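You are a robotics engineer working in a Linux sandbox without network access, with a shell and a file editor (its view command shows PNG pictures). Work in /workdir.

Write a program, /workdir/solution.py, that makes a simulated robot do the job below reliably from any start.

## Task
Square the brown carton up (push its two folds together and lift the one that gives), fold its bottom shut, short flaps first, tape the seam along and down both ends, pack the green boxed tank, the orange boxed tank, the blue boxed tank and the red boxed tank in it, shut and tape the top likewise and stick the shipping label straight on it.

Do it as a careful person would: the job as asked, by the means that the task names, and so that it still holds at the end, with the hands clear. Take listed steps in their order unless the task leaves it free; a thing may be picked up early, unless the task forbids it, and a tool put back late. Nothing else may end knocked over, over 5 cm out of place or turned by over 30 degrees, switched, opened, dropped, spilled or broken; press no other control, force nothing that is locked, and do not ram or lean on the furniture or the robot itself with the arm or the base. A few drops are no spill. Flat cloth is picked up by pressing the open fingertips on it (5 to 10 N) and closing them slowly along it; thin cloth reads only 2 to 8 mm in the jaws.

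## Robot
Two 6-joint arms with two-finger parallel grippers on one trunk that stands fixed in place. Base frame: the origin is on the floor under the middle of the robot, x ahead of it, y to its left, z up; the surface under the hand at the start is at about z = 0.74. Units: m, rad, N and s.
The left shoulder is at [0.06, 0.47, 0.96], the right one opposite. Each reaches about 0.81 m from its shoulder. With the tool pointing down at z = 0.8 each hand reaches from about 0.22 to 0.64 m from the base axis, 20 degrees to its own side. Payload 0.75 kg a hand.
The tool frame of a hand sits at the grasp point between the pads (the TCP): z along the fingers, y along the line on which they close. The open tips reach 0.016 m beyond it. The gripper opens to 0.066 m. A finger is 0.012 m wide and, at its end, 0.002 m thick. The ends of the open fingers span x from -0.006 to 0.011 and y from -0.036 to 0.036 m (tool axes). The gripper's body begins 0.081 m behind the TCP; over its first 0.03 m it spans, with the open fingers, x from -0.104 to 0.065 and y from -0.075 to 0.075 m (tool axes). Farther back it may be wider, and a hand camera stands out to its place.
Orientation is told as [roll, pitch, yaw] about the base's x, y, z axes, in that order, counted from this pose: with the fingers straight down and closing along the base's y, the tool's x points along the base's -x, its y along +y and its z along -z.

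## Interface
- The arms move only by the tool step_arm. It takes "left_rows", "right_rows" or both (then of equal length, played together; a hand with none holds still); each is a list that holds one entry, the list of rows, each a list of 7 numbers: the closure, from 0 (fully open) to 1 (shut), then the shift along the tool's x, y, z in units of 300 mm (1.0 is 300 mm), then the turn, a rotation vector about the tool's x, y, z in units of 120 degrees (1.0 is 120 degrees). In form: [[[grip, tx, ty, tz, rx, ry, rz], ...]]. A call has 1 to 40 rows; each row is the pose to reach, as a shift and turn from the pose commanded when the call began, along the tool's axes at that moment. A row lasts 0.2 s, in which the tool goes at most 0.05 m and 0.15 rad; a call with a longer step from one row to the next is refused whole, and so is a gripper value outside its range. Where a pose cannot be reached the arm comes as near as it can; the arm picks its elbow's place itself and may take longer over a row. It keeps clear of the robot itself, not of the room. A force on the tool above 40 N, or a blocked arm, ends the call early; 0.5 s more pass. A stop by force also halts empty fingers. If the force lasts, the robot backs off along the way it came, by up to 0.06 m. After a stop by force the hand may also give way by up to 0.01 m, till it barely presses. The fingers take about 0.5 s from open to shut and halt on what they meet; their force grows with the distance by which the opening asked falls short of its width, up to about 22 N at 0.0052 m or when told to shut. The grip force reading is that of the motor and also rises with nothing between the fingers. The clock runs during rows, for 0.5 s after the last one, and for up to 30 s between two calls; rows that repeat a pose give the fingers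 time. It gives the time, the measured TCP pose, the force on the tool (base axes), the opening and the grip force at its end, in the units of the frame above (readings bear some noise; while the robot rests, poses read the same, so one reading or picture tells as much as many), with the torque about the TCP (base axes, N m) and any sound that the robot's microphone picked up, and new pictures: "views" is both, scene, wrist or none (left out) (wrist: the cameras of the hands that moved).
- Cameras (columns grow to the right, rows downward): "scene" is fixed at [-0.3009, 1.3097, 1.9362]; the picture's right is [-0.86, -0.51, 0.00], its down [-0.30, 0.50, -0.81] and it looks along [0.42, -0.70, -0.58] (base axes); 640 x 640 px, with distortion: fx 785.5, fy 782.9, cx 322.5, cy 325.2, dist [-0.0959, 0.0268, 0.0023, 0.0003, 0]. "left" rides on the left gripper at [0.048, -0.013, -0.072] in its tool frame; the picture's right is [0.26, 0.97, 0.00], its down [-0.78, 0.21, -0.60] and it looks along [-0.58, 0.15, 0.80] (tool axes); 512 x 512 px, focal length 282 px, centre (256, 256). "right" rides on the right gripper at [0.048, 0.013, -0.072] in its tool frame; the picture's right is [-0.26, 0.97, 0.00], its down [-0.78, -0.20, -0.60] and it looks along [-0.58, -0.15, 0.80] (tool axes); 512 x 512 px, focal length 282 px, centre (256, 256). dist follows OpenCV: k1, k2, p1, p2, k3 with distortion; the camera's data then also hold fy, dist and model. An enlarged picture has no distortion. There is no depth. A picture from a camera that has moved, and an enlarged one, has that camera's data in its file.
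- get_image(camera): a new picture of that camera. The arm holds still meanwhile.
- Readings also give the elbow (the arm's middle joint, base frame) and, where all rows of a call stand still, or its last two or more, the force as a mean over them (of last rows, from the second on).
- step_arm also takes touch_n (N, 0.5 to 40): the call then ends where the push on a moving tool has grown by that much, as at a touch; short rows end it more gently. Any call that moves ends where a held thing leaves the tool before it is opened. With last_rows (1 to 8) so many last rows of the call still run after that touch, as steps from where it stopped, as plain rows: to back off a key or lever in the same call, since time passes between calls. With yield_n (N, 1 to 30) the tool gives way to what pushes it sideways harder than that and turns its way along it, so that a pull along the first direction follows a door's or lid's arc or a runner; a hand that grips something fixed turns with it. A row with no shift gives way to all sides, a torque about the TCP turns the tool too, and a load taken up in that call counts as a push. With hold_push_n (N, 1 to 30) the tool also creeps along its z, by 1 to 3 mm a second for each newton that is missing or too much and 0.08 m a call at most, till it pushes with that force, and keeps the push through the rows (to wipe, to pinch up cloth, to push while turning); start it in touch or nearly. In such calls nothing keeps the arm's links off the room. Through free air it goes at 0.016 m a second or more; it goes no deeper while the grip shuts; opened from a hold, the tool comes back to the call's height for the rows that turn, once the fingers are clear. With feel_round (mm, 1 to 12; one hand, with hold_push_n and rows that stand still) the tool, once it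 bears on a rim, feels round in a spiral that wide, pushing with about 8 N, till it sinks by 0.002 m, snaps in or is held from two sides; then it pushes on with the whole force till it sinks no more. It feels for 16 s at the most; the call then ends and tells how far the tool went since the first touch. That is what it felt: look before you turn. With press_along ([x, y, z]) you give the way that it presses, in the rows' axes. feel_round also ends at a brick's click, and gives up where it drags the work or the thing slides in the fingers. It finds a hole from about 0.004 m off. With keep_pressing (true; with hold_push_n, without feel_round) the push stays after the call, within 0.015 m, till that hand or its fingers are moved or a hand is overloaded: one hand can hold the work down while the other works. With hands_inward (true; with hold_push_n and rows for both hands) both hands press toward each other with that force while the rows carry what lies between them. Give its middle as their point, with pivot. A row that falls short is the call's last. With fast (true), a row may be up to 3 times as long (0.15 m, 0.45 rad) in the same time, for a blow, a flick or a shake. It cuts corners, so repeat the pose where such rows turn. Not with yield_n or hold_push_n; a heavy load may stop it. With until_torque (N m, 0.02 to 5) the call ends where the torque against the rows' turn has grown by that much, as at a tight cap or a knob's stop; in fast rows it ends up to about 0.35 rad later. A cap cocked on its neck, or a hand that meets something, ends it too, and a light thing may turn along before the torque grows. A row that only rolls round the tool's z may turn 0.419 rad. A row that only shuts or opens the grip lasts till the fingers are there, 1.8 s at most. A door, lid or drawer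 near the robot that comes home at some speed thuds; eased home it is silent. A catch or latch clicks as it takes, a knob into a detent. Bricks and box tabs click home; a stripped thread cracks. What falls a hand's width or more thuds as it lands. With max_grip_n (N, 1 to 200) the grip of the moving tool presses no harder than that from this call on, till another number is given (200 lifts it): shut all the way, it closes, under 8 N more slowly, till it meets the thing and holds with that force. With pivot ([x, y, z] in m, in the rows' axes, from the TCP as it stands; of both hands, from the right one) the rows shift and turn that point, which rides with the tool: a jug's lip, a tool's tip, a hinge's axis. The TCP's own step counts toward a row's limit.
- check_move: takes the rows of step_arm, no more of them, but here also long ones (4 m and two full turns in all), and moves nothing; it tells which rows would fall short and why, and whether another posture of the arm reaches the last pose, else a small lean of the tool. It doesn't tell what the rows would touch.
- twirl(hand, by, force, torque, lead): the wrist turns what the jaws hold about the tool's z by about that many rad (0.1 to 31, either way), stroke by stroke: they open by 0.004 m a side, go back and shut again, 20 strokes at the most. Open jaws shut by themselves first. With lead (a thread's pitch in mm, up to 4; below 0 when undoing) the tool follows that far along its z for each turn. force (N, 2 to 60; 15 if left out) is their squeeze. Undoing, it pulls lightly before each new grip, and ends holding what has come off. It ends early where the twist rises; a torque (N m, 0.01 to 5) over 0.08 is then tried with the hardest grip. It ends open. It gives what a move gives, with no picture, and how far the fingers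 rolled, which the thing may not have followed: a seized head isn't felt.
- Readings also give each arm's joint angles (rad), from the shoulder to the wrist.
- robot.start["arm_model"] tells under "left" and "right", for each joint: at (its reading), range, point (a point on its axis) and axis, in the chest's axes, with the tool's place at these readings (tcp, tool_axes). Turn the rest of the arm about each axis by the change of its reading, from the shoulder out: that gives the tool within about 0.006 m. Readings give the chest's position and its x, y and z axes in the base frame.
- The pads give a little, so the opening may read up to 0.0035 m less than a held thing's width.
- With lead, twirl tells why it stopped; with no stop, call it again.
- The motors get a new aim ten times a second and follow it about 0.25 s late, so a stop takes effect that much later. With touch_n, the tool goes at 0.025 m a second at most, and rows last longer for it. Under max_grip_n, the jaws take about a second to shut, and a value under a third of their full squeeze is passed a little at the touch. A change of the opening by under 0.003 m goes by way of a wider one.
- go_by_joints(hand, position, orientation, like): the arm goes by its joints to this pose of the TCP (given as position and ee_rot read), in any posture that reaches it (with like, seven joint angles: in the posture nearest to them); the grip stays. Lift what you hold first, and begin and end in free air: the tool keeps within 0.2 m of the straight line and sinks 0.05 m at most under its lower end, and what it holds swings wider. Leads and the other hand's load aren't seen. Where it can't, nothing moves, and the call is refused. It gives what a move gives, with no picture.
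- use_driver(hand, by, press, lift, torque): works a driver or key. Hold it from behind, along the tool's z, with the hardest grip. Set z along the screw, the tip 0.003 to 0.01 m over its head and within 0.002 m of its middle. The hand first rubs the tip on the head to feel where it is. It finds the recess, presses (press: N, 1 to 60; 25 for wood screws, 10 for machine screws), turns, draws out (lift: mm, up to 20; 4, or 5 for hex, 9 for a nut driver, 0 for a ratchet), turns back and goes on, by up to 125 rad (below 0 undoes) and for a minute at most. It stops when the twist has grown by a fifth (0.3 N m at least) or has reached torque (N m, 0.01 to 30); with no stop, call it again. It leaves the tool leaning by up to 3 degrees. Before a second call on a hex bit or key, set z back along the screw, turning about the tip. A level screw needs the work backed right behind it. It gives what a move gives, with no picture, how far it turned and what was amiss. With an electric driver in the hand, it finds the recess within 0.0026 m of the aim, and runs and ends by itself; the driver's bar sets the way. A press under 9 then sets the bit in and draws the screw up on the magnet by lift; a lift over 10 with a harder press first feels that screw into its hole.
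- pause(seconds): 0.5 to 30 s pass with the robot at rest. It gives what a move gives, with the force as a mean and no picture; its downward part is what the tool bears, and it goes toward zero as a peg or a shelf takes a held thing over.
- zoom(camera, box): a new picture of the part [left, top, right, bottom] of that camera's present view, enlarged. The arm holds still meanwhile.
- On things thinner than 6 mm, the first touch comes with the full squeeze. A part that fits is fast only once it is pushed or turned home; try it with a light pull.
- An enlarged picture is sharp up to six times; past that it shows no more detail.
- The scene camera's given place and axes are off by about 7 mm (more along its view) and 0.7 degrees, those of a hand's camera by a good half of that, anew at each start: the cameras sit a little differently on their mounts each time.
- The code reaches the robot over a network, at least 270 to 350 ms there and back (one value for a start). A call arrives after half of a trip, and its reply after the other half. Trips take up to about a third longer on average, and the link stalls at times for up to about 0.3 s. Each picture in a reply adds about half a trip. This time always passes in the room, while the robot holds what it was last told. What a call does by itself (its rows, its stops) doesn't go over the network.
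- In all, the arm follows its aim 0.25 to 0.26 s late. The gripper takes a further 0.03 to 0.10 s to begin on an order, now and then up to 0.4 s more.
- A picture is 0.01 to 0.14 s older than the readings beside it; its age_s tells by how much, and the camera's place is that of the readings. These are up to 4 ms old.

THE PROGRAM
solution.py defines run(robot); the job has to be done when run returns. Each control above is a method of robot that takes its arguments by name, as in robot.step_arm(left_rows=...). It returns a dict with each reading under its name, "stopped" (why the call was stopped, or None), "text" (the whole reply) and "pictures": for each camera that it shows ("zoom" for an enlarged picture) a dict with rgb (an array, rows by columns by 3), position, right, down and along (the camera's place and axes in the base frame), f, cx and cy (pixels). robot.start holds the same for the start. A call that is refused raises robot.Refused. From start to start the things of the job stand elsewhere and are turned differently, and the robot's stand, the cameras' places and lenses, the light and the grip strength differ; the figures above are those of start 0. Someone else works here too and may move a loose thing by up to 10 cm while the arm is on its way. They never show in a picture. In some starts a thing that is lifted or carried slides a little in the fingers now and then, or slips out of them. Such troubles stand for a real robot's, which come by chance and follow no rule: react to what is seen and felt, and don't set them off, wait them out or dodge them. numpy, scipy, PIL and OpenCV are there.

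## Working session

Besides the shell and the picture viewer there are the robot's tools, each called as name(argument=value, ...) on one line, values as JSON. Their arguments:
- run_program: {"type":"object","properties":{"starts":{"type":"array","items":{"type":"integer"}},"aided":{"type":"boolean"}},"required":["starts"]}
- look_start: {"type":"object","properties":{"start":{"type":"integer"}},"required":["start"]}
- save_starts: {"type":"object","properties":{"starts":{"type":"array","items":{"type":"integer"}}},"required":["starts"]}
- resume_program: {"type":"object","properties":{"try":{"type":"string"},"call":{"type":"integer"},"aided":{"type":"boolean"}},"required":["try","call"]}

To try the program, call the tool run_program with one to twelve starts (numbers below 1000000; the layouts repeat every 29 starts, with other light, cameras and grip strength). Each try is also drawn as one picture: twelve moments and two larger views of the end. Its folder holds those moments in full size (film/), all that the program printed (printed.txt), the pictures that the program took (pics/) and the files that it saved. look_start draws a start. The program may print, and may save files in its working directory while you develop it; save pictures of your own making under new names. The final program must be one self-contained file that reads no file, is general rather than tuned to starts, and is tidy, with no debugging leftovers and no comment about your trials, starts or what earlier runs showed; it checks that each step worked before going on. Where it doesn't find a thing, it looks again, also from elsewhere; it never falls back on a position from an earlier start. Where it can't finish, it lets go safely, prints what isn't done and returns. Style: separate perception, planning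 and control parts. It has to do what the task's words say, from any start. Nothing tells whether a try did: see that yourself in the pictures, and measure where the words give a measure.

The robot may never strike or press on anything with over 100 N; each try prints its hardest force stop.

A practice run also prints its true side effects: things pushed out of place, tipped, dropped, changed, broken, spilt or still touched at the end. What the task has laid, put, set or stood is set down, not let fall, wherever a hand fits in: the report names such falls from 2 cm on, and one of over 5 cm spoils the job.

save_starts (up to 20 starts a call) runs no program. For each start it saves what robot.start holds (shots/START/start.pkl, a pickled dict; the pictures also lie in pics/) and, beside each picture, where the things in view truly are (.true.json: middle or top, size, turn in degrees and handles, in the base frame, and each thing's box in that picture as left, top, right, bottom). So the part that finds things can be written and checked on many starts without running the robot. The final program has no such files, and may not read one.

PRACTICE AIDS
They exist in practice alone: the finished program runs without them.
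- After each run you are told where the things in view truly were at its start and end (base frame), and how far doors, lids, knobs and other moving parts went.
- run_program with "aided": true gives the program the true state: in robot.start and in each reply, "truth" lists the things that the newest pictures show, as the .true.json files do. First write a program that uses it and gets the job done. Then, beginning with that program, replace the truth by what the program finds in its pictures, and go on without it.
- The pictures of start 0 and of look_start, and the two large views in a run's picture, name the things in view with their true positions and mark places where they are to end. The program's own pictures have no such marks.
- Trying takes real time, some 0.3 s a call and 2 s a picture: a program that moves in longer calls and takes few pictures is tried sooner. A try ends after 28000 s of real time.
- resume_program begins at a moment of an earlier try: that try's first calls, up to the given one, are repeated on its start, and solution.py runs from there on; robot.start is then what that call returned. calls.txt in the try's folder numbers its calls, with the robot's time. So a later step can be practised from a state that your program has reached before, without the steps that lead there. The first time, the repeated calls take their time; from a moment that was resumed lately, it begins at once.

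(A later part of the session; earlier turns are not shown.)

View /tmp/m1.png

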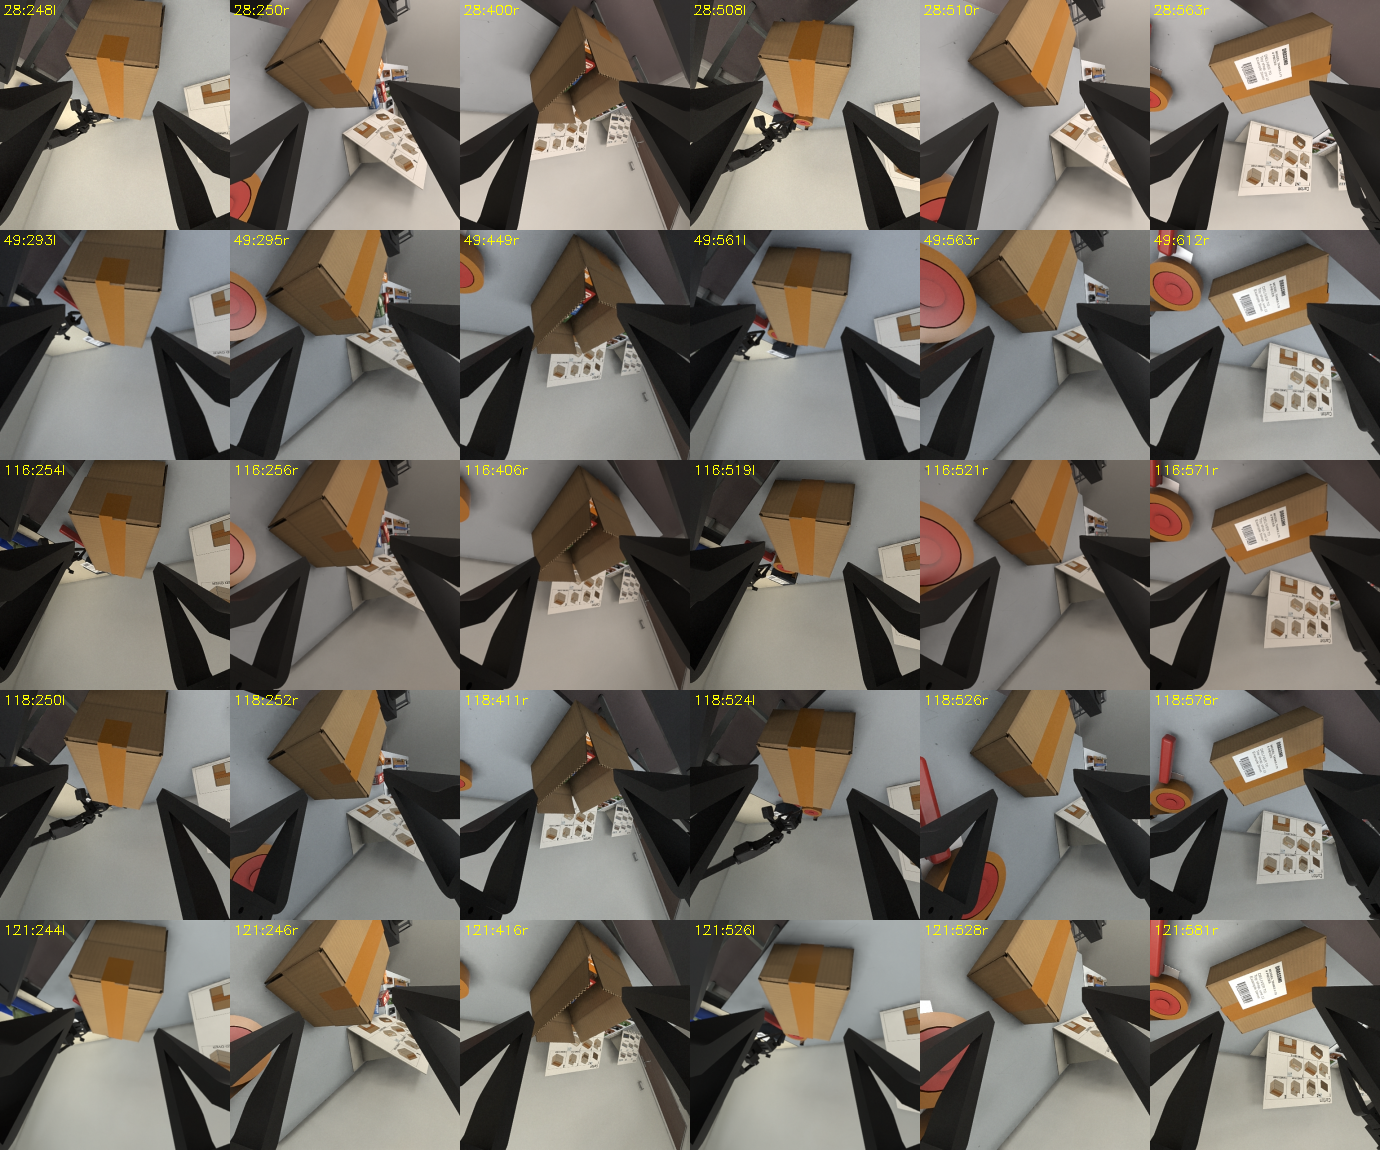

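View /tmp/m.png

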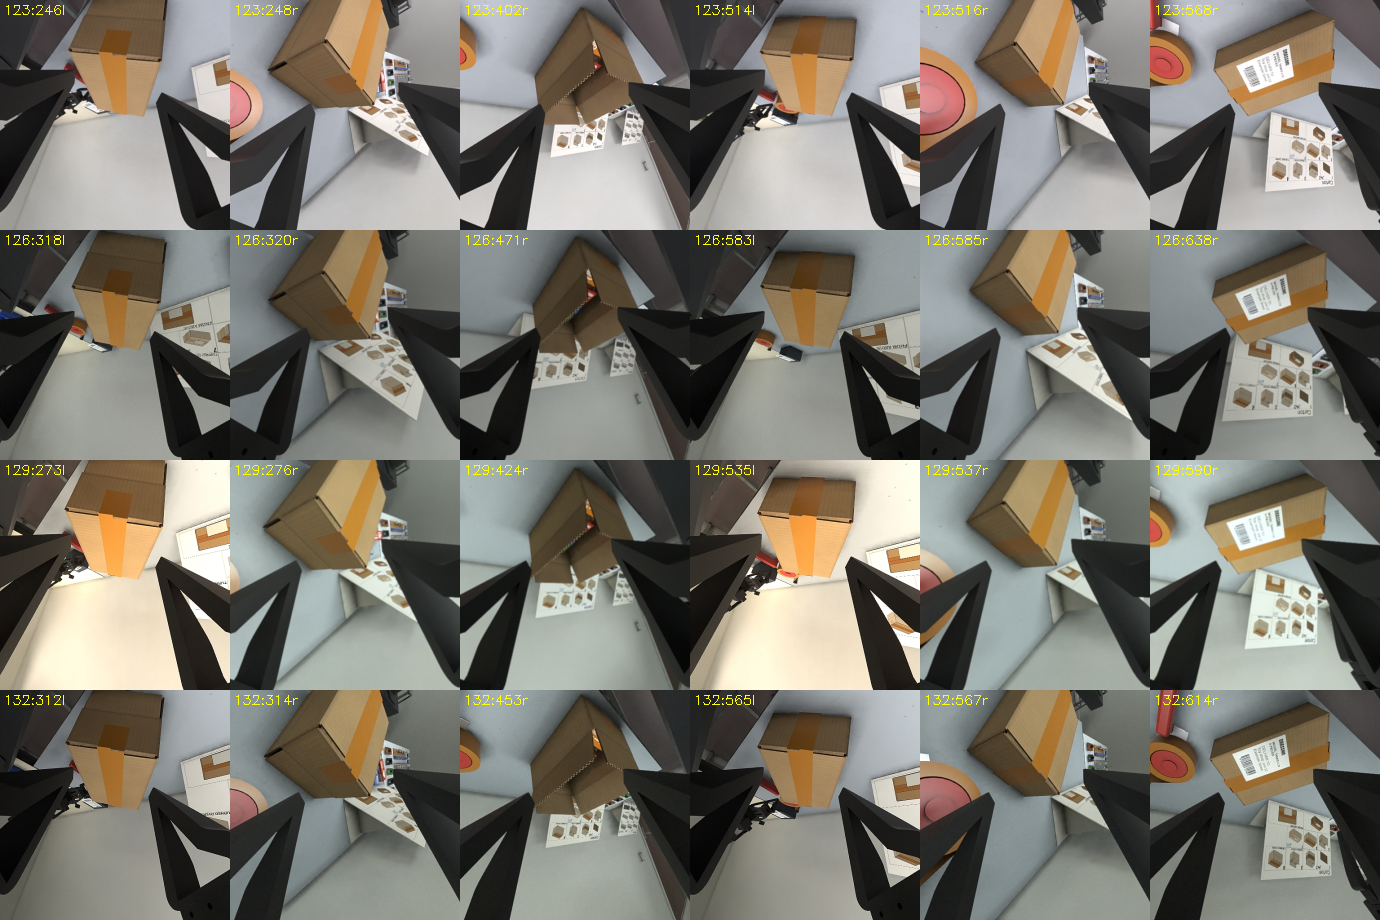

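run_program(starts=[117,119,120,122,124,125,127,128,130])

```text
start 117: the program ran to its end; ended at 575 s after 263 calls; force stops 0; side effects: none; picture: runs/077_start117/film.png
truly, at the start (base frame, m): brown carton middle [0.43, 0.015, 0.742], turned -75.0 degrees; boxed tank middle [0.417, 0.205, 0.761], turned 3.0 degrees; brown carton inside top [0.387, 0.004, 0.823], turned -75.0 degrees; boxed tank middle [0.393, 0.326, 0.761], turned 123.0 degrees; boxed tank middle [0.58, 0.212, 0.761], turned -79.0 degrees; boxed tank middle [0.534, 0.356, 0.761], turned 113.0 degrees; shipping label middle [0.602, -0.51, 0.815], turned -105.0 degrees; brown carton front bottom flap middle [0.342, -0.009, 0.742], turned to 0.0 degrees (shut 90.0, open 0.0); brown carton left bottom flap middle [0.334, 0.036, 0.748], turned to 0.0 degrees (shut 90.0, open 0.0); brown carton back bottom flap middle [0.384, -0.163, 0.751], turned to 0.0 degrees (shut 90.0, open 0.0); brown carton left wall middle [0.418, 0.059, 0.748], turned to 2.0 degrees (shut 90.0, open 0.0); brown carton left top flap middle [0.502, 0.082, 0.748], turned to 0.0 degrees (shut 90.0, open 0.0); brown carton back wall middle [0.472, -0.139, 0.751], turned to 178.0 degrees (shut 90.0, open 0.0); brown carton front top flap middle [0.518, 0.039, 0.742], turned to 0.0 degrees (shut 90.0, open 0.0); brown carton back top flap middle [0.56, -0.115, 0.751], turned to 0.0 degrees (shut 90.0, open 0.0); leaflet middle [0.734, 0.21, 0.873], turned -90.0 degrees
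truly, at the end (base frame, m): brown carton middle [0.344, -0.118, 0.871], turned -40.0 degrees; boxed tank middle [0.417, 0.205, 0.761], turned 3.0 degrees; brown carton inside top [0.397, -0.055, 0.916], turned -40.0 degrees; boxed tank middle [0.393, 0.326, 0.761], turned 123.0 degrees; boxed tank middle [0.58, 0.212, 0.761], turned -79.0 degrees; boxed tank middle [0.534, 0.356, 0.761], turned 113.0 degrees; shipping label middle [0.602, -0.51, 0.815], turned -105.0 degrees; spray mask middle [0.425, 0.57, 0.754], turned -89.0 degrees; spray mask middle [0.495, 0.57, 0.754], turned -88.0 degrees; spacer sleeve middle [0.409, 0.775, 0.764], turned 90.0 degrees; spray mask middle [0.565, 0.57, 0.754], turned -92.0 degrees; label feeder middle [0.627, -0.517, 0.777], turned -105.0 degrees
truly, parts that move: brown carton front bottom flap turns from 90 (shut) to 0 (open) degrees: 0 at the start, -1.6 to 90.3 on the way, 90.2 at the end; brown carton left bottom flap turns from 90 (shut) to 0 (open) degrees: 0 at the start, 0 to 126.9 on the way, 89.9 at the end; brown carton back bottom flap turns from 90 (shut) to 0 (open) degrees: 0 at the start, -0.1 to 90.3 on the way, 90.2 at the end; brown carton left wall turns from 90 (shut) to 0 (open) degrees: 2 at the start, 2 to 135 on the way, 89.8 at the end; brown carton left top flap turns from 90 (shut) to 0 (open) degrees: 0 at the start, 0 to 0 on the way, 0 at the end; brown carton back wall turns from 90 (shut) to 0 (open) degrees: 178 at the start, 45 to 178 on the way, 90.2 at the end; brown carton front top flap turns from 90 (shut) to 0 (open) degrees: 0 at the start, -0.2 to 4.2 on the way, 0.9 at the end; brown carton back top flap turns from 90 (shut) to 0 (open) degrees: 0 at the start, -3.2 to 4.9 on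 the way, -0.5 at the end
Setback: a hand has lost what it held.
Setback: the gun isn't to be seen.
Setback: the gun isn't to be seen.
Setback: the gun isn't to be seen.
Stopped: the tape doesn't cover the seam. Not done: taping the bottom, turning the carton over, packing the tanks, folding the top shut, taping the top, sticking the label on.

start 119: the program ran to its end; ended at 1174 s after 572 calls; force stops 0; side effects: none; picture: runs/077_start119/film.png
truly, at the start (base frame, m): brown carton middle [0.441, 0.073, 0.742], turned -78.0 degrees; boxed tank middle [0.407, 0.259, 0.761], turned 3.0 degrees; brown carton inside top [0.398, 0.064, 0.823], turned -78.0 degrees; boxed tank middle [0.392, 0.397, 0.761], turned -83.0 degrees; boxed tank middle [0.561, 0.28, 0.761], turned 2.0 degrees; boxed tank middle [0.502, 0.407, 0.761], turned -58.0 degrees; shipping label middle [0.721, -0.443, 0.815], turned -100.0 degrees; brown carton back bottom flap middle [0.385, -0.102, 0.751], turned to 0.0 degrees (shut 90.0, open 0.0); brown carton front bottom flap middle [0.352, 0.054, 0.742], turned to 0.0 degrees (shut 90.0, open 0.0); brown carton left bottom flap middle [0.346, 0.099, 0.748], turned to 0.0 degrees (shut 90.0, open 0.0); brown carton back wall middle [0.474, -0.083, 0.751], turned to 178.0 degrees (shut 90.0, open 0.0); brown carton left wall middle [0.432, 0.117, 0.748], turned to 2.0 degrees (shut 90.0, open 0.0); brown carton left top flap middle [0.517, 0.136, 0.748], turned to 0.0 degrees (shut 90.0, open 0.0); brown carton back top flap middle [0.564, -0.064, 0.751], turned to 0.0 degrees (shut 90.0, open 0.0); brown carton front top flap middle [0.531, 0.092, 0.742], turned to 0.0 degrees (shut 90.0, open 0.0);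 spray mask middle [0.425, 0.62, 0.754], turned -89.0 degrees
truly, at the end (base frame, m): brown carton middle [0.348, -0.104, 0.792], turned 137.0 degrees; shipping label middle [0.389, -0.082, 0.845], turned 47.0 degrees; spray mask middle [0.425, 0.62, 0.754], turned -89.0 degrees; spray mask middle [0.495, 0.62, 0.754], turned -88.0 degrees; green t-shirt middle [0.301, -0.755, 0.778], its own corners (two of the hem, then the upper outer ends) [[0.331, -0.777, 0.745], [0.273, -0.767, 0.745], [0.206, -0.786, 0.745], [0.351, -0.711, 0.745]], the middle of its top edge [0.266, -0.75, 0.804], 18% lying open; shirt basket middle [0.29, -0.76, 0.77], turned 0.0 degrees; spray mask middle [0.565, 0.62, 0.754], turned -92.0 degrees
truly, parts that move: brown carton back bottom flap turns from 90 (shut) to 0 (open) degrees: 0 at the start, 0 to 90.3 on the way, 90 at the end; brown carton front bottom flap turns from 90 (shut) to 0 (open) degrees: 0 at the start, -1.8 to 90.3 on the way, 90 at the end; brown carton left bottom flap turns from 90 (shut) to 0 (open) degrees: 0 at the start, 0 to 127 on the way, 89.7 at the end; brown carton back wall turns from 90 (shut) to 0 (open) degrees: 178 at the start, 45 to 178 on the way, 92.4 at the end; brown carton left wall turns from 90 (shut) to 0 (open) degrees: 2 at the start, 2 to 135 on the way, 87.6 at the end; brown carton left top flap turns from 90 (shut) to 0 (open) degrees: 0 at the start, 0 to 122.6 on the way, 89.9 at the end; brown carton back top flap turns from 90 (shut) to 0 (open) degrees: 0 at the start, -33.5 to 90.3 on the way, 90.1 at the end; brown carton front top flap turns from 90 (shut) to 0 (open) degrees: 0 at the start, -33.5 to 90.3 on the way, 90.2 at the end
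The carton is packed, taped and labelled.

start 120: the program ran to its end; ended at 1178 s after 530 calls; force stops 0; side effects: none; picture: runs/077_start120/film.png
truly, at the start (base frame, m): brown carton middle [0.49, -0.03, 0.742], turned -90.0 degrees; boxed tank middle [0.482, 0.366, 0.761], turned 4.0 degrees; brown carton inside top [0.445, -0.03, 0.823], turned -90.0 degrees; boxed tank middle [0.368, 0.331, 0.761], turned 84.0 degrees; boxed tank middle [0.437, 0.182, 0.761], turned -2.0 degrees; boxed tank middle [0.547, 0.27, 0.761], turned 2.0 degrees; shipping label middle [0.605, -0.55, 0.815], turned -90.0 degrees; brown carton back bottom flap middle [0.399, -0.19, 0.751], turned to 0.0 degrees (shut 90.0, open 0.0); brown carton front bottom flap middle [0.399, -0.03, 0.742], turned to 0.0 degrees (shut 90.0, open 0.0); brown carton left bottom flap middle [0.403, 0.015, 0.748], turned to 0.0 degrees (shut 90.0, open 0.0); brown carton back wall middle [0.49, -0.19, 0.751], turned to 178.0 degrees (shut 90.0, open 0.0); brown carton left wall middle [0.49, 0.015, 0.748], turned to 2.0 degrees (shut 90.0, open 0.0); leaflet middle [0.734, 0.16, 0.873], turned -90.0 degrees; brown carton left top flap middle [0.577, 0.015, 0.748], turned to 0.0 degrees (shut 90.0, open 0.0); spray mask middle [0.425, 0.52, 0.754], turned -89.0 degrees; spray mask middle [0.495, 0.52, 0.754], turned -88.0 degrees
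truly, at the end (base frame, m): brown carton middle [0.354, -0.137, 0.792], turned 137.0 degrees; shipping label middle [0.401, -0.118, 0.845], turned 47.0 degrees; spray mask middle [0.425, 0.52, 0.754], turned -89.0 degrees; spray mask middle [0.495, 0.52, 0.754], turned -88.0 degrees; red tape gun middle [0.511, -0.41, 0.769], turned -7.0 degrees; spacer sleeve middle [0.409, 0.725, 0.764], turned 90.0 degrees; spray mask middle [0.565, 0.52, 0.754], turned -92.0 degrees
truly, parts that move: brown carton back bottom flap turns from 90 (shut) to 0 (open) degrees: 0 at the start, -0.4 to 90.3 on the way, 90 at the end; brown carton front bottom flap turns from 90 (shut) to 0 (open) degrees: 0 at the start, -1.5 to 90.3 on the way, 90 at the end; brown carton left bottom flap turns from 90 (shut) to 0 (open) degrees: 0 at the start, -0.3 to 125.4 on the way, 89.7 at the end; brown carton back wall turns from 90 (shut) to 0 (open) degrees: 178 at the start, 45 to 178 on the way, 92.4 at the end; brown carton left wall turns from 90 (shut) to 0 (open) degrees: 2 at the start, 2 to 135 on the way, 87.6 at the end; brown carton left top flap turns from 90 (shut) to 0 (open) degrees: 0 at the start, 0 to 125.3 on the way, 89.9 at the end; brown carton front top flap turns from 90 (shut) to 0 (open) degrees: 0 at the start, -34.6 to 90.3 on the way, 90.2 at the end; brown carton back top flap turns from 90 (shut) to 0 (open) degrees: 0 at the start, -32.5 to 90.3 on the way, 90.1 at the end
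The carton is packed, taped and labelled.

start 122: the program ran to its end; ended at 1104 s after 518 calls; force stops 0; side effects: none; picture: runs/077_start122/film.png
truly, at the start (base frame, m): brown carton middle [0.49, 0.07, 0.742], turned -90.0 degrees; boxed tank middle [0.374, 0.346, 0.761], turned -15.0 degrees; brown carton inside top [0.445, 0.07, 0.823], turned -90.0 degrees; boxed tank middle [0.493, 0.45, 0.761], turned -168.0 degrees; boxed tank middle [0.52, 0.259, 0.761], turned -34.0 degrees; boxed tank middle [0.547, 0.37, 0.761], turned 2.0 degrees; shipping label middle [0.605, -0.45, 0.815], turned -90.0 degrees; brown carton back bottom flap middle [0.399, -0.09, 0.751], turned to 0.0 degrees (shut 90.0, open 0.0); brown carton left bottom flap middle [0.403, 0.115, 0.748], turned to 0.0 degrees (shut 90.0, open 0.0); brown carton left wall middle [0.49, 0.115, 0.748], turned to 2.0 degrees (shut 90.0, open 0.0); brown carton front bottom flap middle [0.399, 0.07, 0.742], turned to 0.0 degrees (shut 90.0, open 0.0); leaflet middle [0.734, 0.26, 0.873], turned -90.0 degrees; brown carton left top flap middle [0.577, 0.115, 0.748], turned to 0.0 degrees (shut 90.0, open 0.0); brown carton back wall middle [0.49, -0.09, 0.751], turned to 178.0 degrees (shut 90.0, open 0.0); brown carton front top flap middle [0.581, 0.07, 0.742], turned to 0.0 degrees (shut 90.0, open 0.0); spray mask middle [0.425, 0.62, 0.754], turned -89.0 degrees
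truly, at the end (base frame, m): brown carton middle [0.357, -0.132, 0.792], turned 137.0 degrees; shipping label middle [0.399, -0.109, 0.845], turned 47.0 degrees; spray mask middle [0.425, 0.62, 0.754], turned -89.0 degrees; spray mask middle [0.495, 0.62, 0.754], turned -88.0 degrees; green t-shirt middle [0.301, -0.755, 0.778], its own corners (two of the hem, then the upper outer ends) [[0.331, -0.777, 0.745], [0.273, -0.767, 0.745], [0.206, -0.786, 0.745], [0.351, -0.711, 0.745]], the middle of its top edge [0.266, -0.75, 0.804], 18% lying open; shirt basket middle [0.29, -0.76, 0.77], turned 0.0 degrees; spray mask middle [0.565, 0.62, 0.754], turned -92.0 degrees; red tape gun middle [0.51, -0.318, 0.769], turned -4.0 degrees
truly, parts that move: brown carton back bottom flap turns from 90 (shut) to 0 (open) degrees: 0 at the start, 0 to 90.3 on the way, 90 at the end; brown carton left bottom flap turns from 90 (shut) to 0 (open) degrees: 0 at the start, -0.1 to 126.6 on the way, 89.7 at the end; brown carton left wall turns from 90 (shut) to 0 (open) degrees: 2 at the start, 2 to 135 on the way, 87.8 at the end; brown carton front bottom flap turns from 90 (shut) to 0 (open) degrees: 0 at the start, -1.3 to 90.3 on the way, 90 at the end; brown carton left top flap turns from 90 (shut) to 0 (open) degrees: 0 at the start, 0 to 125.4 on the way, 89.9 at the end; brown carton back wall turns from 90 (shut) to 0 (open) degrees: 178 at the start, 45 to 178 on the way, 92.2 at the end; brown carton front top flap turns from 90 (shut) to 0 (open) degrees: 0 at the start, -34.3 to 90.3 on the way, 90.1 at the end; brown carton back top flap turns from 90 (shut) to 0 (open) degrees: 0 at the start, -31.3 to 90.3 on the way, 90.1 at the end
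The carton is packed, taped and labelled.

start 124: the program ran to its end; ended at 1122 s after 498 calls; force stops 3, the hardest at 40 N; side effects: none; picture: runs/077_start124/film.png
truly, at the start (base frame, m): brown carton middle [0.447, 0.009, 0.742], turned -87.0 degrees; boxed tank middle [0.431, 0.225, 0.761], turned 111.0 degrees; brown carton inside top [0.402, 0.007, 0.823], turned -87.0 degrees; boxed tank middle [0.407, 0.37, 0.761], turned 93.0 degrees; boxed tank middle [0.564, 0.234, 0.761], turned 20.0 degrees; boxed tank middle [0.511, 0.363, 0.761], turned -92.0 degrees; shipping label middle [0.677, -0.507, 0.815], turned -104.0 degrees; brown carton back bottom flap middle [0.364, -0.155, 0.751], turned to 0.0 degrees (shut 90.0, open 0.0); brown carton front bottom flap middle [0.355, 0.004, 0.742], turned to 0.0 degrees (shut 90.0, open 0.0); brown carton back wall middle [0.455, -0.15, 0.751], turned to 178.0 degrees (shut 90.0, open 0.0); brown carton left bottom flap middle [0.357, 0.05, 0.748], turned to 0.0 degrees (shut 90.0, open 0.0); brown carton left wall middle [0.444, 0.054, 0.748], turned to 2.0 degrees (shut 90.0, open 0.0); brown carton back top flap middle [0.546, -0.145, 0.751], turned to 0.0 degrees (shut 90.0, open 0.0); brown carton front top flap middle [0.538, 0.014, 0.742], turned to 0.0 degrees (shut 90.0, open 0.0); brown carton left top flap middle [0.531, 0.059, 0.748], turned to 0.0 degrees (shut 90.0, open 0.0); leaflet middle [0.784, 0.21, 0.873], turned -90.0 degrees
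truly, at the end (base frame, m): brown carton middle [0.367, -0.133, 0.792], turned 137.0 degrees; shipping label middle [0.677, -0.507, 0.815], turned -104.0 degrees; spray mask middle [0.475, 0.57, 0.754], turned -89.0 degrees; spray mask middle [0.545, 0.57, 0.754], turned -88.0 degrees; green t-shirt middle [0.351, -0.805, 0.778], its own corners (two of the hem, then the upper outer ends) [[0.381, -0.827, 0.745], [0.323, -0.817, 0.745], [0.256, -0.836, 0.745], [0.401, -0.761, 0.745]], the middle of its top edge [0.316, -0.8, 0.804], 18% lying open
truly, parts that move: brown carton back bottom flap turns from 90 (shut) to 0 (open) degrees: 0 at the start, 0 to 90.3 on the way, 90 at the end; brown carton front bottom flap turns from 90 (shut) to 0 (open) degrees: 0 at the start, -1.3 to 90.3 on the way, 90 at the end; brown carton back wall turns from 90 (shut) to 0 (open) degrees: 178 at the start, 45 to 178 on the way, 91.6 at the end; brown carton left bottom flap turns from 90 (shut) to 0 (open) degrees: 0 at the start, 0 to 126 on the way, 89.7 at the end; brown carton left wall turns from 90 (shut) to 0 (open) degrees: 2 at the start, 2 to 135 on the way, 88.4 at the end; brown carton back top flap turns from 90 (shut) to 0 (open) degrees: 0 at the start, -32.7 to 90.3 on the way, 90.2 at the end; brown carton front top flap turns from 90 (shut) to 0 (open) degrees: 0 at the start, -33 to 90.3 on the way, 90.2 at the end; brown carton left top flap turns from 90 (shut) to 0 (open) degrees: 0 at the start, 0 to 124.5 on the way, 89.9 at the end
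Setback: a hand has lost what it held.
Setback: stopped in row 5 (right hand): the force on the tool passed its limit at 40 N (the readings are from after the stop); the commanded pose is now the measured one.
Setback: stopped in row 5 (right hand): the force on the tool passed its limit at 40 N (the readings are from after the stop); the commanded pose is now the measured one.
Setback: stopped in row 5 (right hand): the force on the tool passed its limit at 40 N (the readings are from after the stop); the commanded pose is now the measured one.
Stopped: the tape doesn't cover the seam. Not done: taping the top, sticking the label on.

start 125: the program ran to its end; ended at 1102 s after 512 calls; force stops 0; side effects: none; picture: runs/077_start125/film.png
truly, at the start (base frame, m): brown carton middle [0.44, 0.07, 0.742], turned -90.0 degrees; boxed tank middle [0.35, 0.275, 0.761], turned 3.0 degrees; brown carton inside top [0.395, 0.07, 0.823], turned -90.0 degrees; boxed tank middle [0.35, 0.37, 0.761], turned -2.0 degrees; boxed tank middle [0.497, 0.275, 0.761], turned -3.0 degrees; boxed tank middle [0.494, 0.432, 0.761], turned 137.0 degrees; shipping label middle [0.555, -0.45, 0.815], turned -90.0 degrees; brown carton back bottom flap middle [0.349, -0.09, 0.751], turned to 0.0 degrees (shut 90.0, open 0.0); brown carton front bottom flap middle [0.349, 0.07, 0.742], turned to 0.0 degrees (shut 90.0, open 0.0); brown carton left bottom flap middle [0.353, 0.115, 0.748], turned to 0.0 degrees (shut 90.0, open 0.0); brown carton back wall middle [0.44, -0.09, 0.751], turned to 178.0 degrees (shut 90.0, open 0.0); brown carton left wall middle [0.44, 0.115, 0.748], turned to 2.0 degrees (shut 90.0, open 0.0); brown carton back top flap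 middle [0.531, -0.09, 0.751], turned to 0.0 degrees (shut 90.0, open 0.0); brown carton front top flap middle [0.531, 0.07, 0.742], turned to 0.0 degrees (shut 90.0, open 0.0); brown carton left top flap middle [0.527, 0.115, 0.748], turned to 0.0 degrees (shut 90.0, open 0.0); leaflet middle [0.684, 0.26, 0.873], turned -90.0 degrees
truly, at the end (base frame, m): brown carton middle [0.341, -0.13, 0.792], turned 137.0 degrees; shipping label middle [0.387, -0.111, 0.845], turned 46.0 degrees; spray mask middle [0.375, 0.62, 0.754], turned -89.0 degrees; spray mask middle [0.445, 0.62, 0.754], turned -88.0 degrees; spray mask middle [0.515, 0.62, 0.754], turned -92.0 degrees; green t-shirt middle [0.251, -0.754, 0.778], its own corners (two of the hem, then the upper outer ends) [[0.281, -0.777, 0.745], [0.223, -0.767, 0.745], [0.157, -0.786, 0.745], [0.302, -0.711, 0.745]], the middle of its top edge [0.216, -0.75, 0.804], 18% lying open; label feeder middle [0.581, -0.45, 0.777], turned -90.0 degrees; red tape gun middle [0.464, -0.323, 0.769], turned 2.0 degrees; shirt basket middle [0.24, -0.76, 0.77], turned 0.0 degrees
truly, parts that move: brown carton back bottom flap turns from 90 (shut) to 0 (open) degrees: 0 at the start, 0 to 90.3 on the way, 90 at the end; brown carton front bottom flap turns from 90 (shut) to 0 (open) degrees: 0 at the start, -1.5 to 90.3 on the way, 90 at the end; brown carton left bottom flap turns from 90 (shut) to 0 (open) degrees: 0 at the start, -0.2 to 125.8 on the way, 89.7 at the end; brown carton back wall turns from 90 (shut) to 0 (open) degrees: 178 at the start, 45 to 178 on the way, 91 at the end; brown carton left wall turns from 90 (shut) to 0 (open) degrees: 2 at the start, 2 to 135 on the way, 89 at the end; brown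 carton back top flap turns from 90 (shut) to 0 (open) degrees: 0 at the start, -33.5 to 90.3 on the way, 90.1 at the end; brown carton front top flap turns from 90 (shut) to 0 (open) degrees: 0 at the start, -34.3 to 90.3 on the way, 90.1 at the end; brown carton left top flap turns from 90 (shut) to 0 (open) degrees: 0 at the start, 0 to 125.4 on the way, 89.8 at the end
The carton is packed, taped and labelled.

start 127: the program ran to its end; ended at 1138 s after 528 calls; force stops 0; side effects: none; picture: runs/077_start127/film.png
truly, at the start (base frame, m): brown carton middle [0.44, 0.02, 0.742], turned -90.0 degrees; boxed tank middle [0.35, 0.225, 0.761], turned 3.0 degrees; brown carton inside top [0.395, 0.02, 0.823], turned -90.0 degrees; boxed tank middle [0.344, 0.394, 0.761], turned 19.0 degrees; boxed tank middle [0.457, 0.23, 0.761], turned -84.0 degrees; boxed tank middle [0.524, 0.378, 0.761], turned 100.0 degrees; shipping label middle [0.555, -0.5, 0.815], turned -90.0 degrees; brown carton back bottom flap middle [0.349, -0.14, 0.751], turned to 0.0 degrees (shut 90.0, open 0.0); brown carton front bottom flap middle [0.349, 0.02, 0.742], turned to 0.0 degrees (shut 90.0, open 0.0); brown carton left bottom flap middle [0.353, 0.065, 0.748], turned to 0.0 degrees (shut 90.0, open 0.0); brown carton back wall middle [0.44, -0.14, 0.751], turned to 178.0 degrees (shut 90.0, open 0.0); brown carton left wall middle [0.44, 0.065, 0.748], turned to 2.0 degrees (shut 90.0, open 0.0); brown carton back top flap middle [0.531, -0.14, 0.751], turned to 0.0 degrees (shut 90.0, open 0.0); brown carton front top flap middle [0.531, 0.02, 0.742], turned to 0.0 degrees (shut 90.0, open 0.0); brown carton left top flap middle [0.527, 0.065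, 0.748], turned to 0.0 degrees (shut 90.0, open 0.0); leaflet middle [0.684, 0.21, 0.873], turned -90.0 degrees
truly, at the end (base frame, m): brown carton middle [0.354, -0.131, 0.792], turned 138.0 degrees; shipping label middle [0.397, -0.109, 0.845], turned 47.0 degrees; spray mask middle [0.375, 0.57, 0.754], turned -89.0 degrees; spray mask middle [0.445, 0.57, 0.754], turned -88.0 degrees; red tape gun middle [0.463, -0.371, 0.769], turned -3.0 degrees; spray mask middle [0.515, 0.57, 0.754], turned -92.0 degrees; label feeder middle [0.581, -0.5, 0.777], turned -90.0 degrees; spray mask middle [0.585, 0.57, 0.754], turned -90.0 degrees
truly, parts that move: brown carton back bottom flap turns from 90 (shut) to 0 (open) degrees: 0 at the start, 0 to 90.3 on the way, 90 at the end; brown carton front bottom flap turns from 90 (shut) to 0 (open) degrees: 0 at the start, -1.3 to 90.3 on the way, 90 at the end; brown carton left bottom flap turns from 90 (shut) to 0 (open) degrees: 0 at the start, -0.1 to 127 on the way, 89.7 at the end; brown carton back wall turns from 90 (shut) to 0 (open) degrees: 178 at the start, 45 to 178 on the way, 92.4 at the end; brown carton left wall turns from 90 (shut) to 0 (open) degrees: 2 at the start, 2 to 135 on the way, 87.6 at the end; brown carton back top flap turns from 90 (shut) to 0 (open) degrees: 0 at the start, -32.9 to 90.3 on the way, 90.1 at the end; brown carton front top flap turns from 90 (shut) to 0 (open) degrees: 0 at the start, -35 to 90.3 on the way, 90.2 at the end; brown carton left top flap turns from 90 (shut) to 0 (open) degrees: 0 at the start, 0 to 125.9 on the way, 89.9 at the end
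The carton is packed, taped and labelled.

start 128: the program ran to its end; ended at 1153 s after 550 calls; force stops 0; side effects: none; picture: runs/077_start128/film.png
truly, at the start (base frame, m): brown carton middle [0.504, 0.06, 0.742], turned -94.0 degrees; boxed tank middle [0.418, 0.271, 0.761], turned 143.0 degrees; boxed tank middle [0.49, 0.406, 0.761], turned 14.0 degrees; boxed tank middle [0.569, 0.293, 0.761], turned -171.0 degrees; boxed tank middle [0.632, 0.414, 0.761], turned 84.0 degrees; shipping label middle [0.655, -0.45, 0.815], turned -90.0 degrees; brown carton back bottom flap middle [0.402, -0.093, 0.751], turned to 0.0 degrees (shut 90.0, open 0.0); brown carton right bottom flap middle [0.403, -0.139, 0.745], turned to -0.0 degrees (shut 90.0, open 0.0); brown carton back wall middle [0.494, -0.099, 0.751], turned to 178.0 degrees (shut 90.0, open 0.0); brown carton front bottom flap middle [0.413, 0.066, 0.742], turned to 0.0 degrees (shut 90.0, open 0.0); brown carton right wall middle [0.491, -0.144, 0.745], turned to 2.0 degrees (shut 90.0, open 0.0); brown carton left bottom flap middle [0.419, 0.111, 0.748], turned to 0.0 degrees (shut 90.0, open 0.0); brown carton left wall middle [0.507, 0.105, 0.748], turned to 2.0 degrees (shut 90.0, open 0.0); brown carton back top flap middle [0.585, -0.105, 0.751], turned to 0.0 degrees (shut 90.0, open 0.0); brown carton right top flap middle [0.578, -0.15, 0.745], turned to -0.0 degrees (shut 90.0, open 0.0); brown carton front top flap middle [0.595, 0.054, 0.742], turned to 0.0 degrees (shut 90.0, open 0.0)
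truly, at the end (base frame, m): brown carton middle [0.361, -0.127, 0.792], turned 136.0 degrees; shipping label middle [0.407, -0.111, 0.845], turned 45.0 degrees; spray mask middle [0.475, 0.62, 0.754], turned -89.0 degrees; green t-shirt middle [0.351, -0.755, 0.778], its own corners (two of the hem, then the upper outer ends) [[0.381, -0.777, 0.745], [0.323, -0.767, 0.745], [0.256, -0.786, 0.745], [0.401, -0.711, 0.745]], the middle of its top edge [0.316, -0.75, 0.804], 18% lying open; shirt basket middle [0.34, -0.76, 0.77], turned 0.0 degrees; spray mask middle [0.545, 0.62, 0.754], turned -88.0 degrees
truly, parts that move: brown carton back bottom flap turns from 90 (shut) to 0 (open) degrees: 0 at the start, 0 to 90.3 on the way, 90 at the end; brown carton right bottom flap turns from 90 (shut) to 0 (open) degrees: -0 at the start, -0.1 to 127.2 on the way, 89.7 at the end; brown carton back wall turns from 90 (shut) to 0 (open) degrees: 178 at the start, 45 to 178 on the way, 91.2 at the end; brown carton front bottom flap turns from 90 (shut) to 0 (open) degrees: 0 at the start, -1.5 to 90.3 on the way, 90 at the end; brown carton right wall turns from 90 (shut) to 0 (open) degrees: 2 at the start, 2 to 135 on the way, 88.8 at the end; brown carton left bottom flap turns from 90 (shut) to 0 (open) degrees: 0 at the start, -0.1 to 126.5 on the way, 89.7 at the end; brown carton left wall turns from 90 (shut) to 0 (open) degrees: 2 at the start, 2 to 135 on the way, 88.8 at the end; brown carton back top flap turns from 90 (shut) to 0 (open) degrees: 0 at the start, -34.1 to 90.3 on the way, 90.1 at the end
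The carton is packed, taped and labelled.

start 130: the program ran to its end; ended at 1143 s after 519 calls; force stops 0; side effects: none; picture: runs/077_start130/film.png
truly, at the start (base frame, m): brown carton middle [0.359, 0.076, 0.742], turned -89.0 degrees; boxed tank middle [0.346, 0.295, 0.761], turned 71.0 degrees; brown carton inside top [0.314, 0.075, 0.823], turned -89.0 degrees; boxed tank middle [0.351, 0.457, 0.761], turned 101.0 degrees; boxed tank middle [0.47, 0.277, 0.761], turned 11.0 degrees; boxed tank middle [0.518, 0.433, 0.761], turned -92.0 degrees; shipping label middle [0.613, -0.47, 0.815], turned -94.0 degrees; brown carton back bottom flap middle [0.27, -0.085, 0.751], turned to 0.0 degrees (shut 90.0, open 0.0); brown carton back wall middle [0.361, -0.084, 0.751], turned to 178.0 degrees (shut 90.0, open 0.0); brown carton front bottom flap middle [0.268, 0.075, 0.742], turned to 0.0 degrees (shut 90.0, open 0.0); brown carton left bottom flap middle [0.271, 0.12, 0.748], turned to 0.0 degrees (shut 90.0, open 0.0); brown carton back top flap middle [0.452, -0.083, 0.751], turned to 0.0 degrees (shut 90.0, open 0.0); brown carton left wall middle [0.359, 0.121, 0.748], turned to 2.0 degrees (shut 90.0, open 0.0); spray mask middle [0.375, 0.62, 0.754], turned -89.0 degrees; spray mask middle [0.445, 0.62, 0.754], turned -88.0 degrees; leaflet middle [0.684, 0.26, 0.873], turned -90.0 degrees
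truly, at the end (base frame, m): brown carton middle [0.353, -0.134, 0.792], turned 138.0 degrees; shipping label middle [0.398, -0.112, 0.845], turned 48.0 degrees; spray mask middle [0.375, 0.62, 0.754], turned -89.0 degrees; spray mask middle [0.445, 0.62, 0.754], turned -88.0 degrees; spray mask middle [0.515, 0.62, 0.754], turned -92.0 degrees; green t-shirt middle [0.251, -0.755, 0.778], its own corners (two of the hem, then the upper outer ends) [[0.281, -0.777, 0.745], [0.223, -0.767, 0.745], [0.156, -0.786, 0.745], [0.301, -0.711, 0.745]], the middle of its top edge [0.216, -0.75, 0.804], 18% lying open; red tape gun middle [0.468, -0.32, 0.769], turned -6.0 degrees; shirt basket middle [0.24, -0.76, 0.77], turned 0.0 degrees
truly, parts that move: brown carton back bottom flap turns from 90 (shut) to 0 (open) degrees: 0 at the start, 0 to 90.3 on the way, 90 at the end; brown carton back wall turns from 90 (shut) to 0 (open) degrees: 178 at the start, 45 to 178 on the way, 92.2 at the end; brown carton front bottom flap turns from 90 (shut) to 0 (open) degrees: 0 at the start, -1.4 to 90.3 on the way, 90 at the end; brown carton left bottom flap turns from 90 (shut) to 0 (open) degrees: 0 at the start, 0 to 125.9 on the way, 89.7 at the end; brown carton back top flap turns from 90 (shut) to 0 (open) degrees: 0 at the start, -34.2 to 90.3 on the way, 90.1 at the end; brown carton left wall turns from 90 (shut) to 0 (open) degrees: 2 at the start, 2 to 135 on the way, 87.8 at the end; brown carton left top flap turns from 90 (shut) to 0 (open) degrees: 0 at the start, 0 to 125.6 on the way, 89.8 at the end; brown carton front top flap turns from 90 (shut) to 0 (open) degrees: 0 at the start, -33.2 to 90.3 on the way, 90.1 at the end
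The carton is packed, taped and labelled.
```

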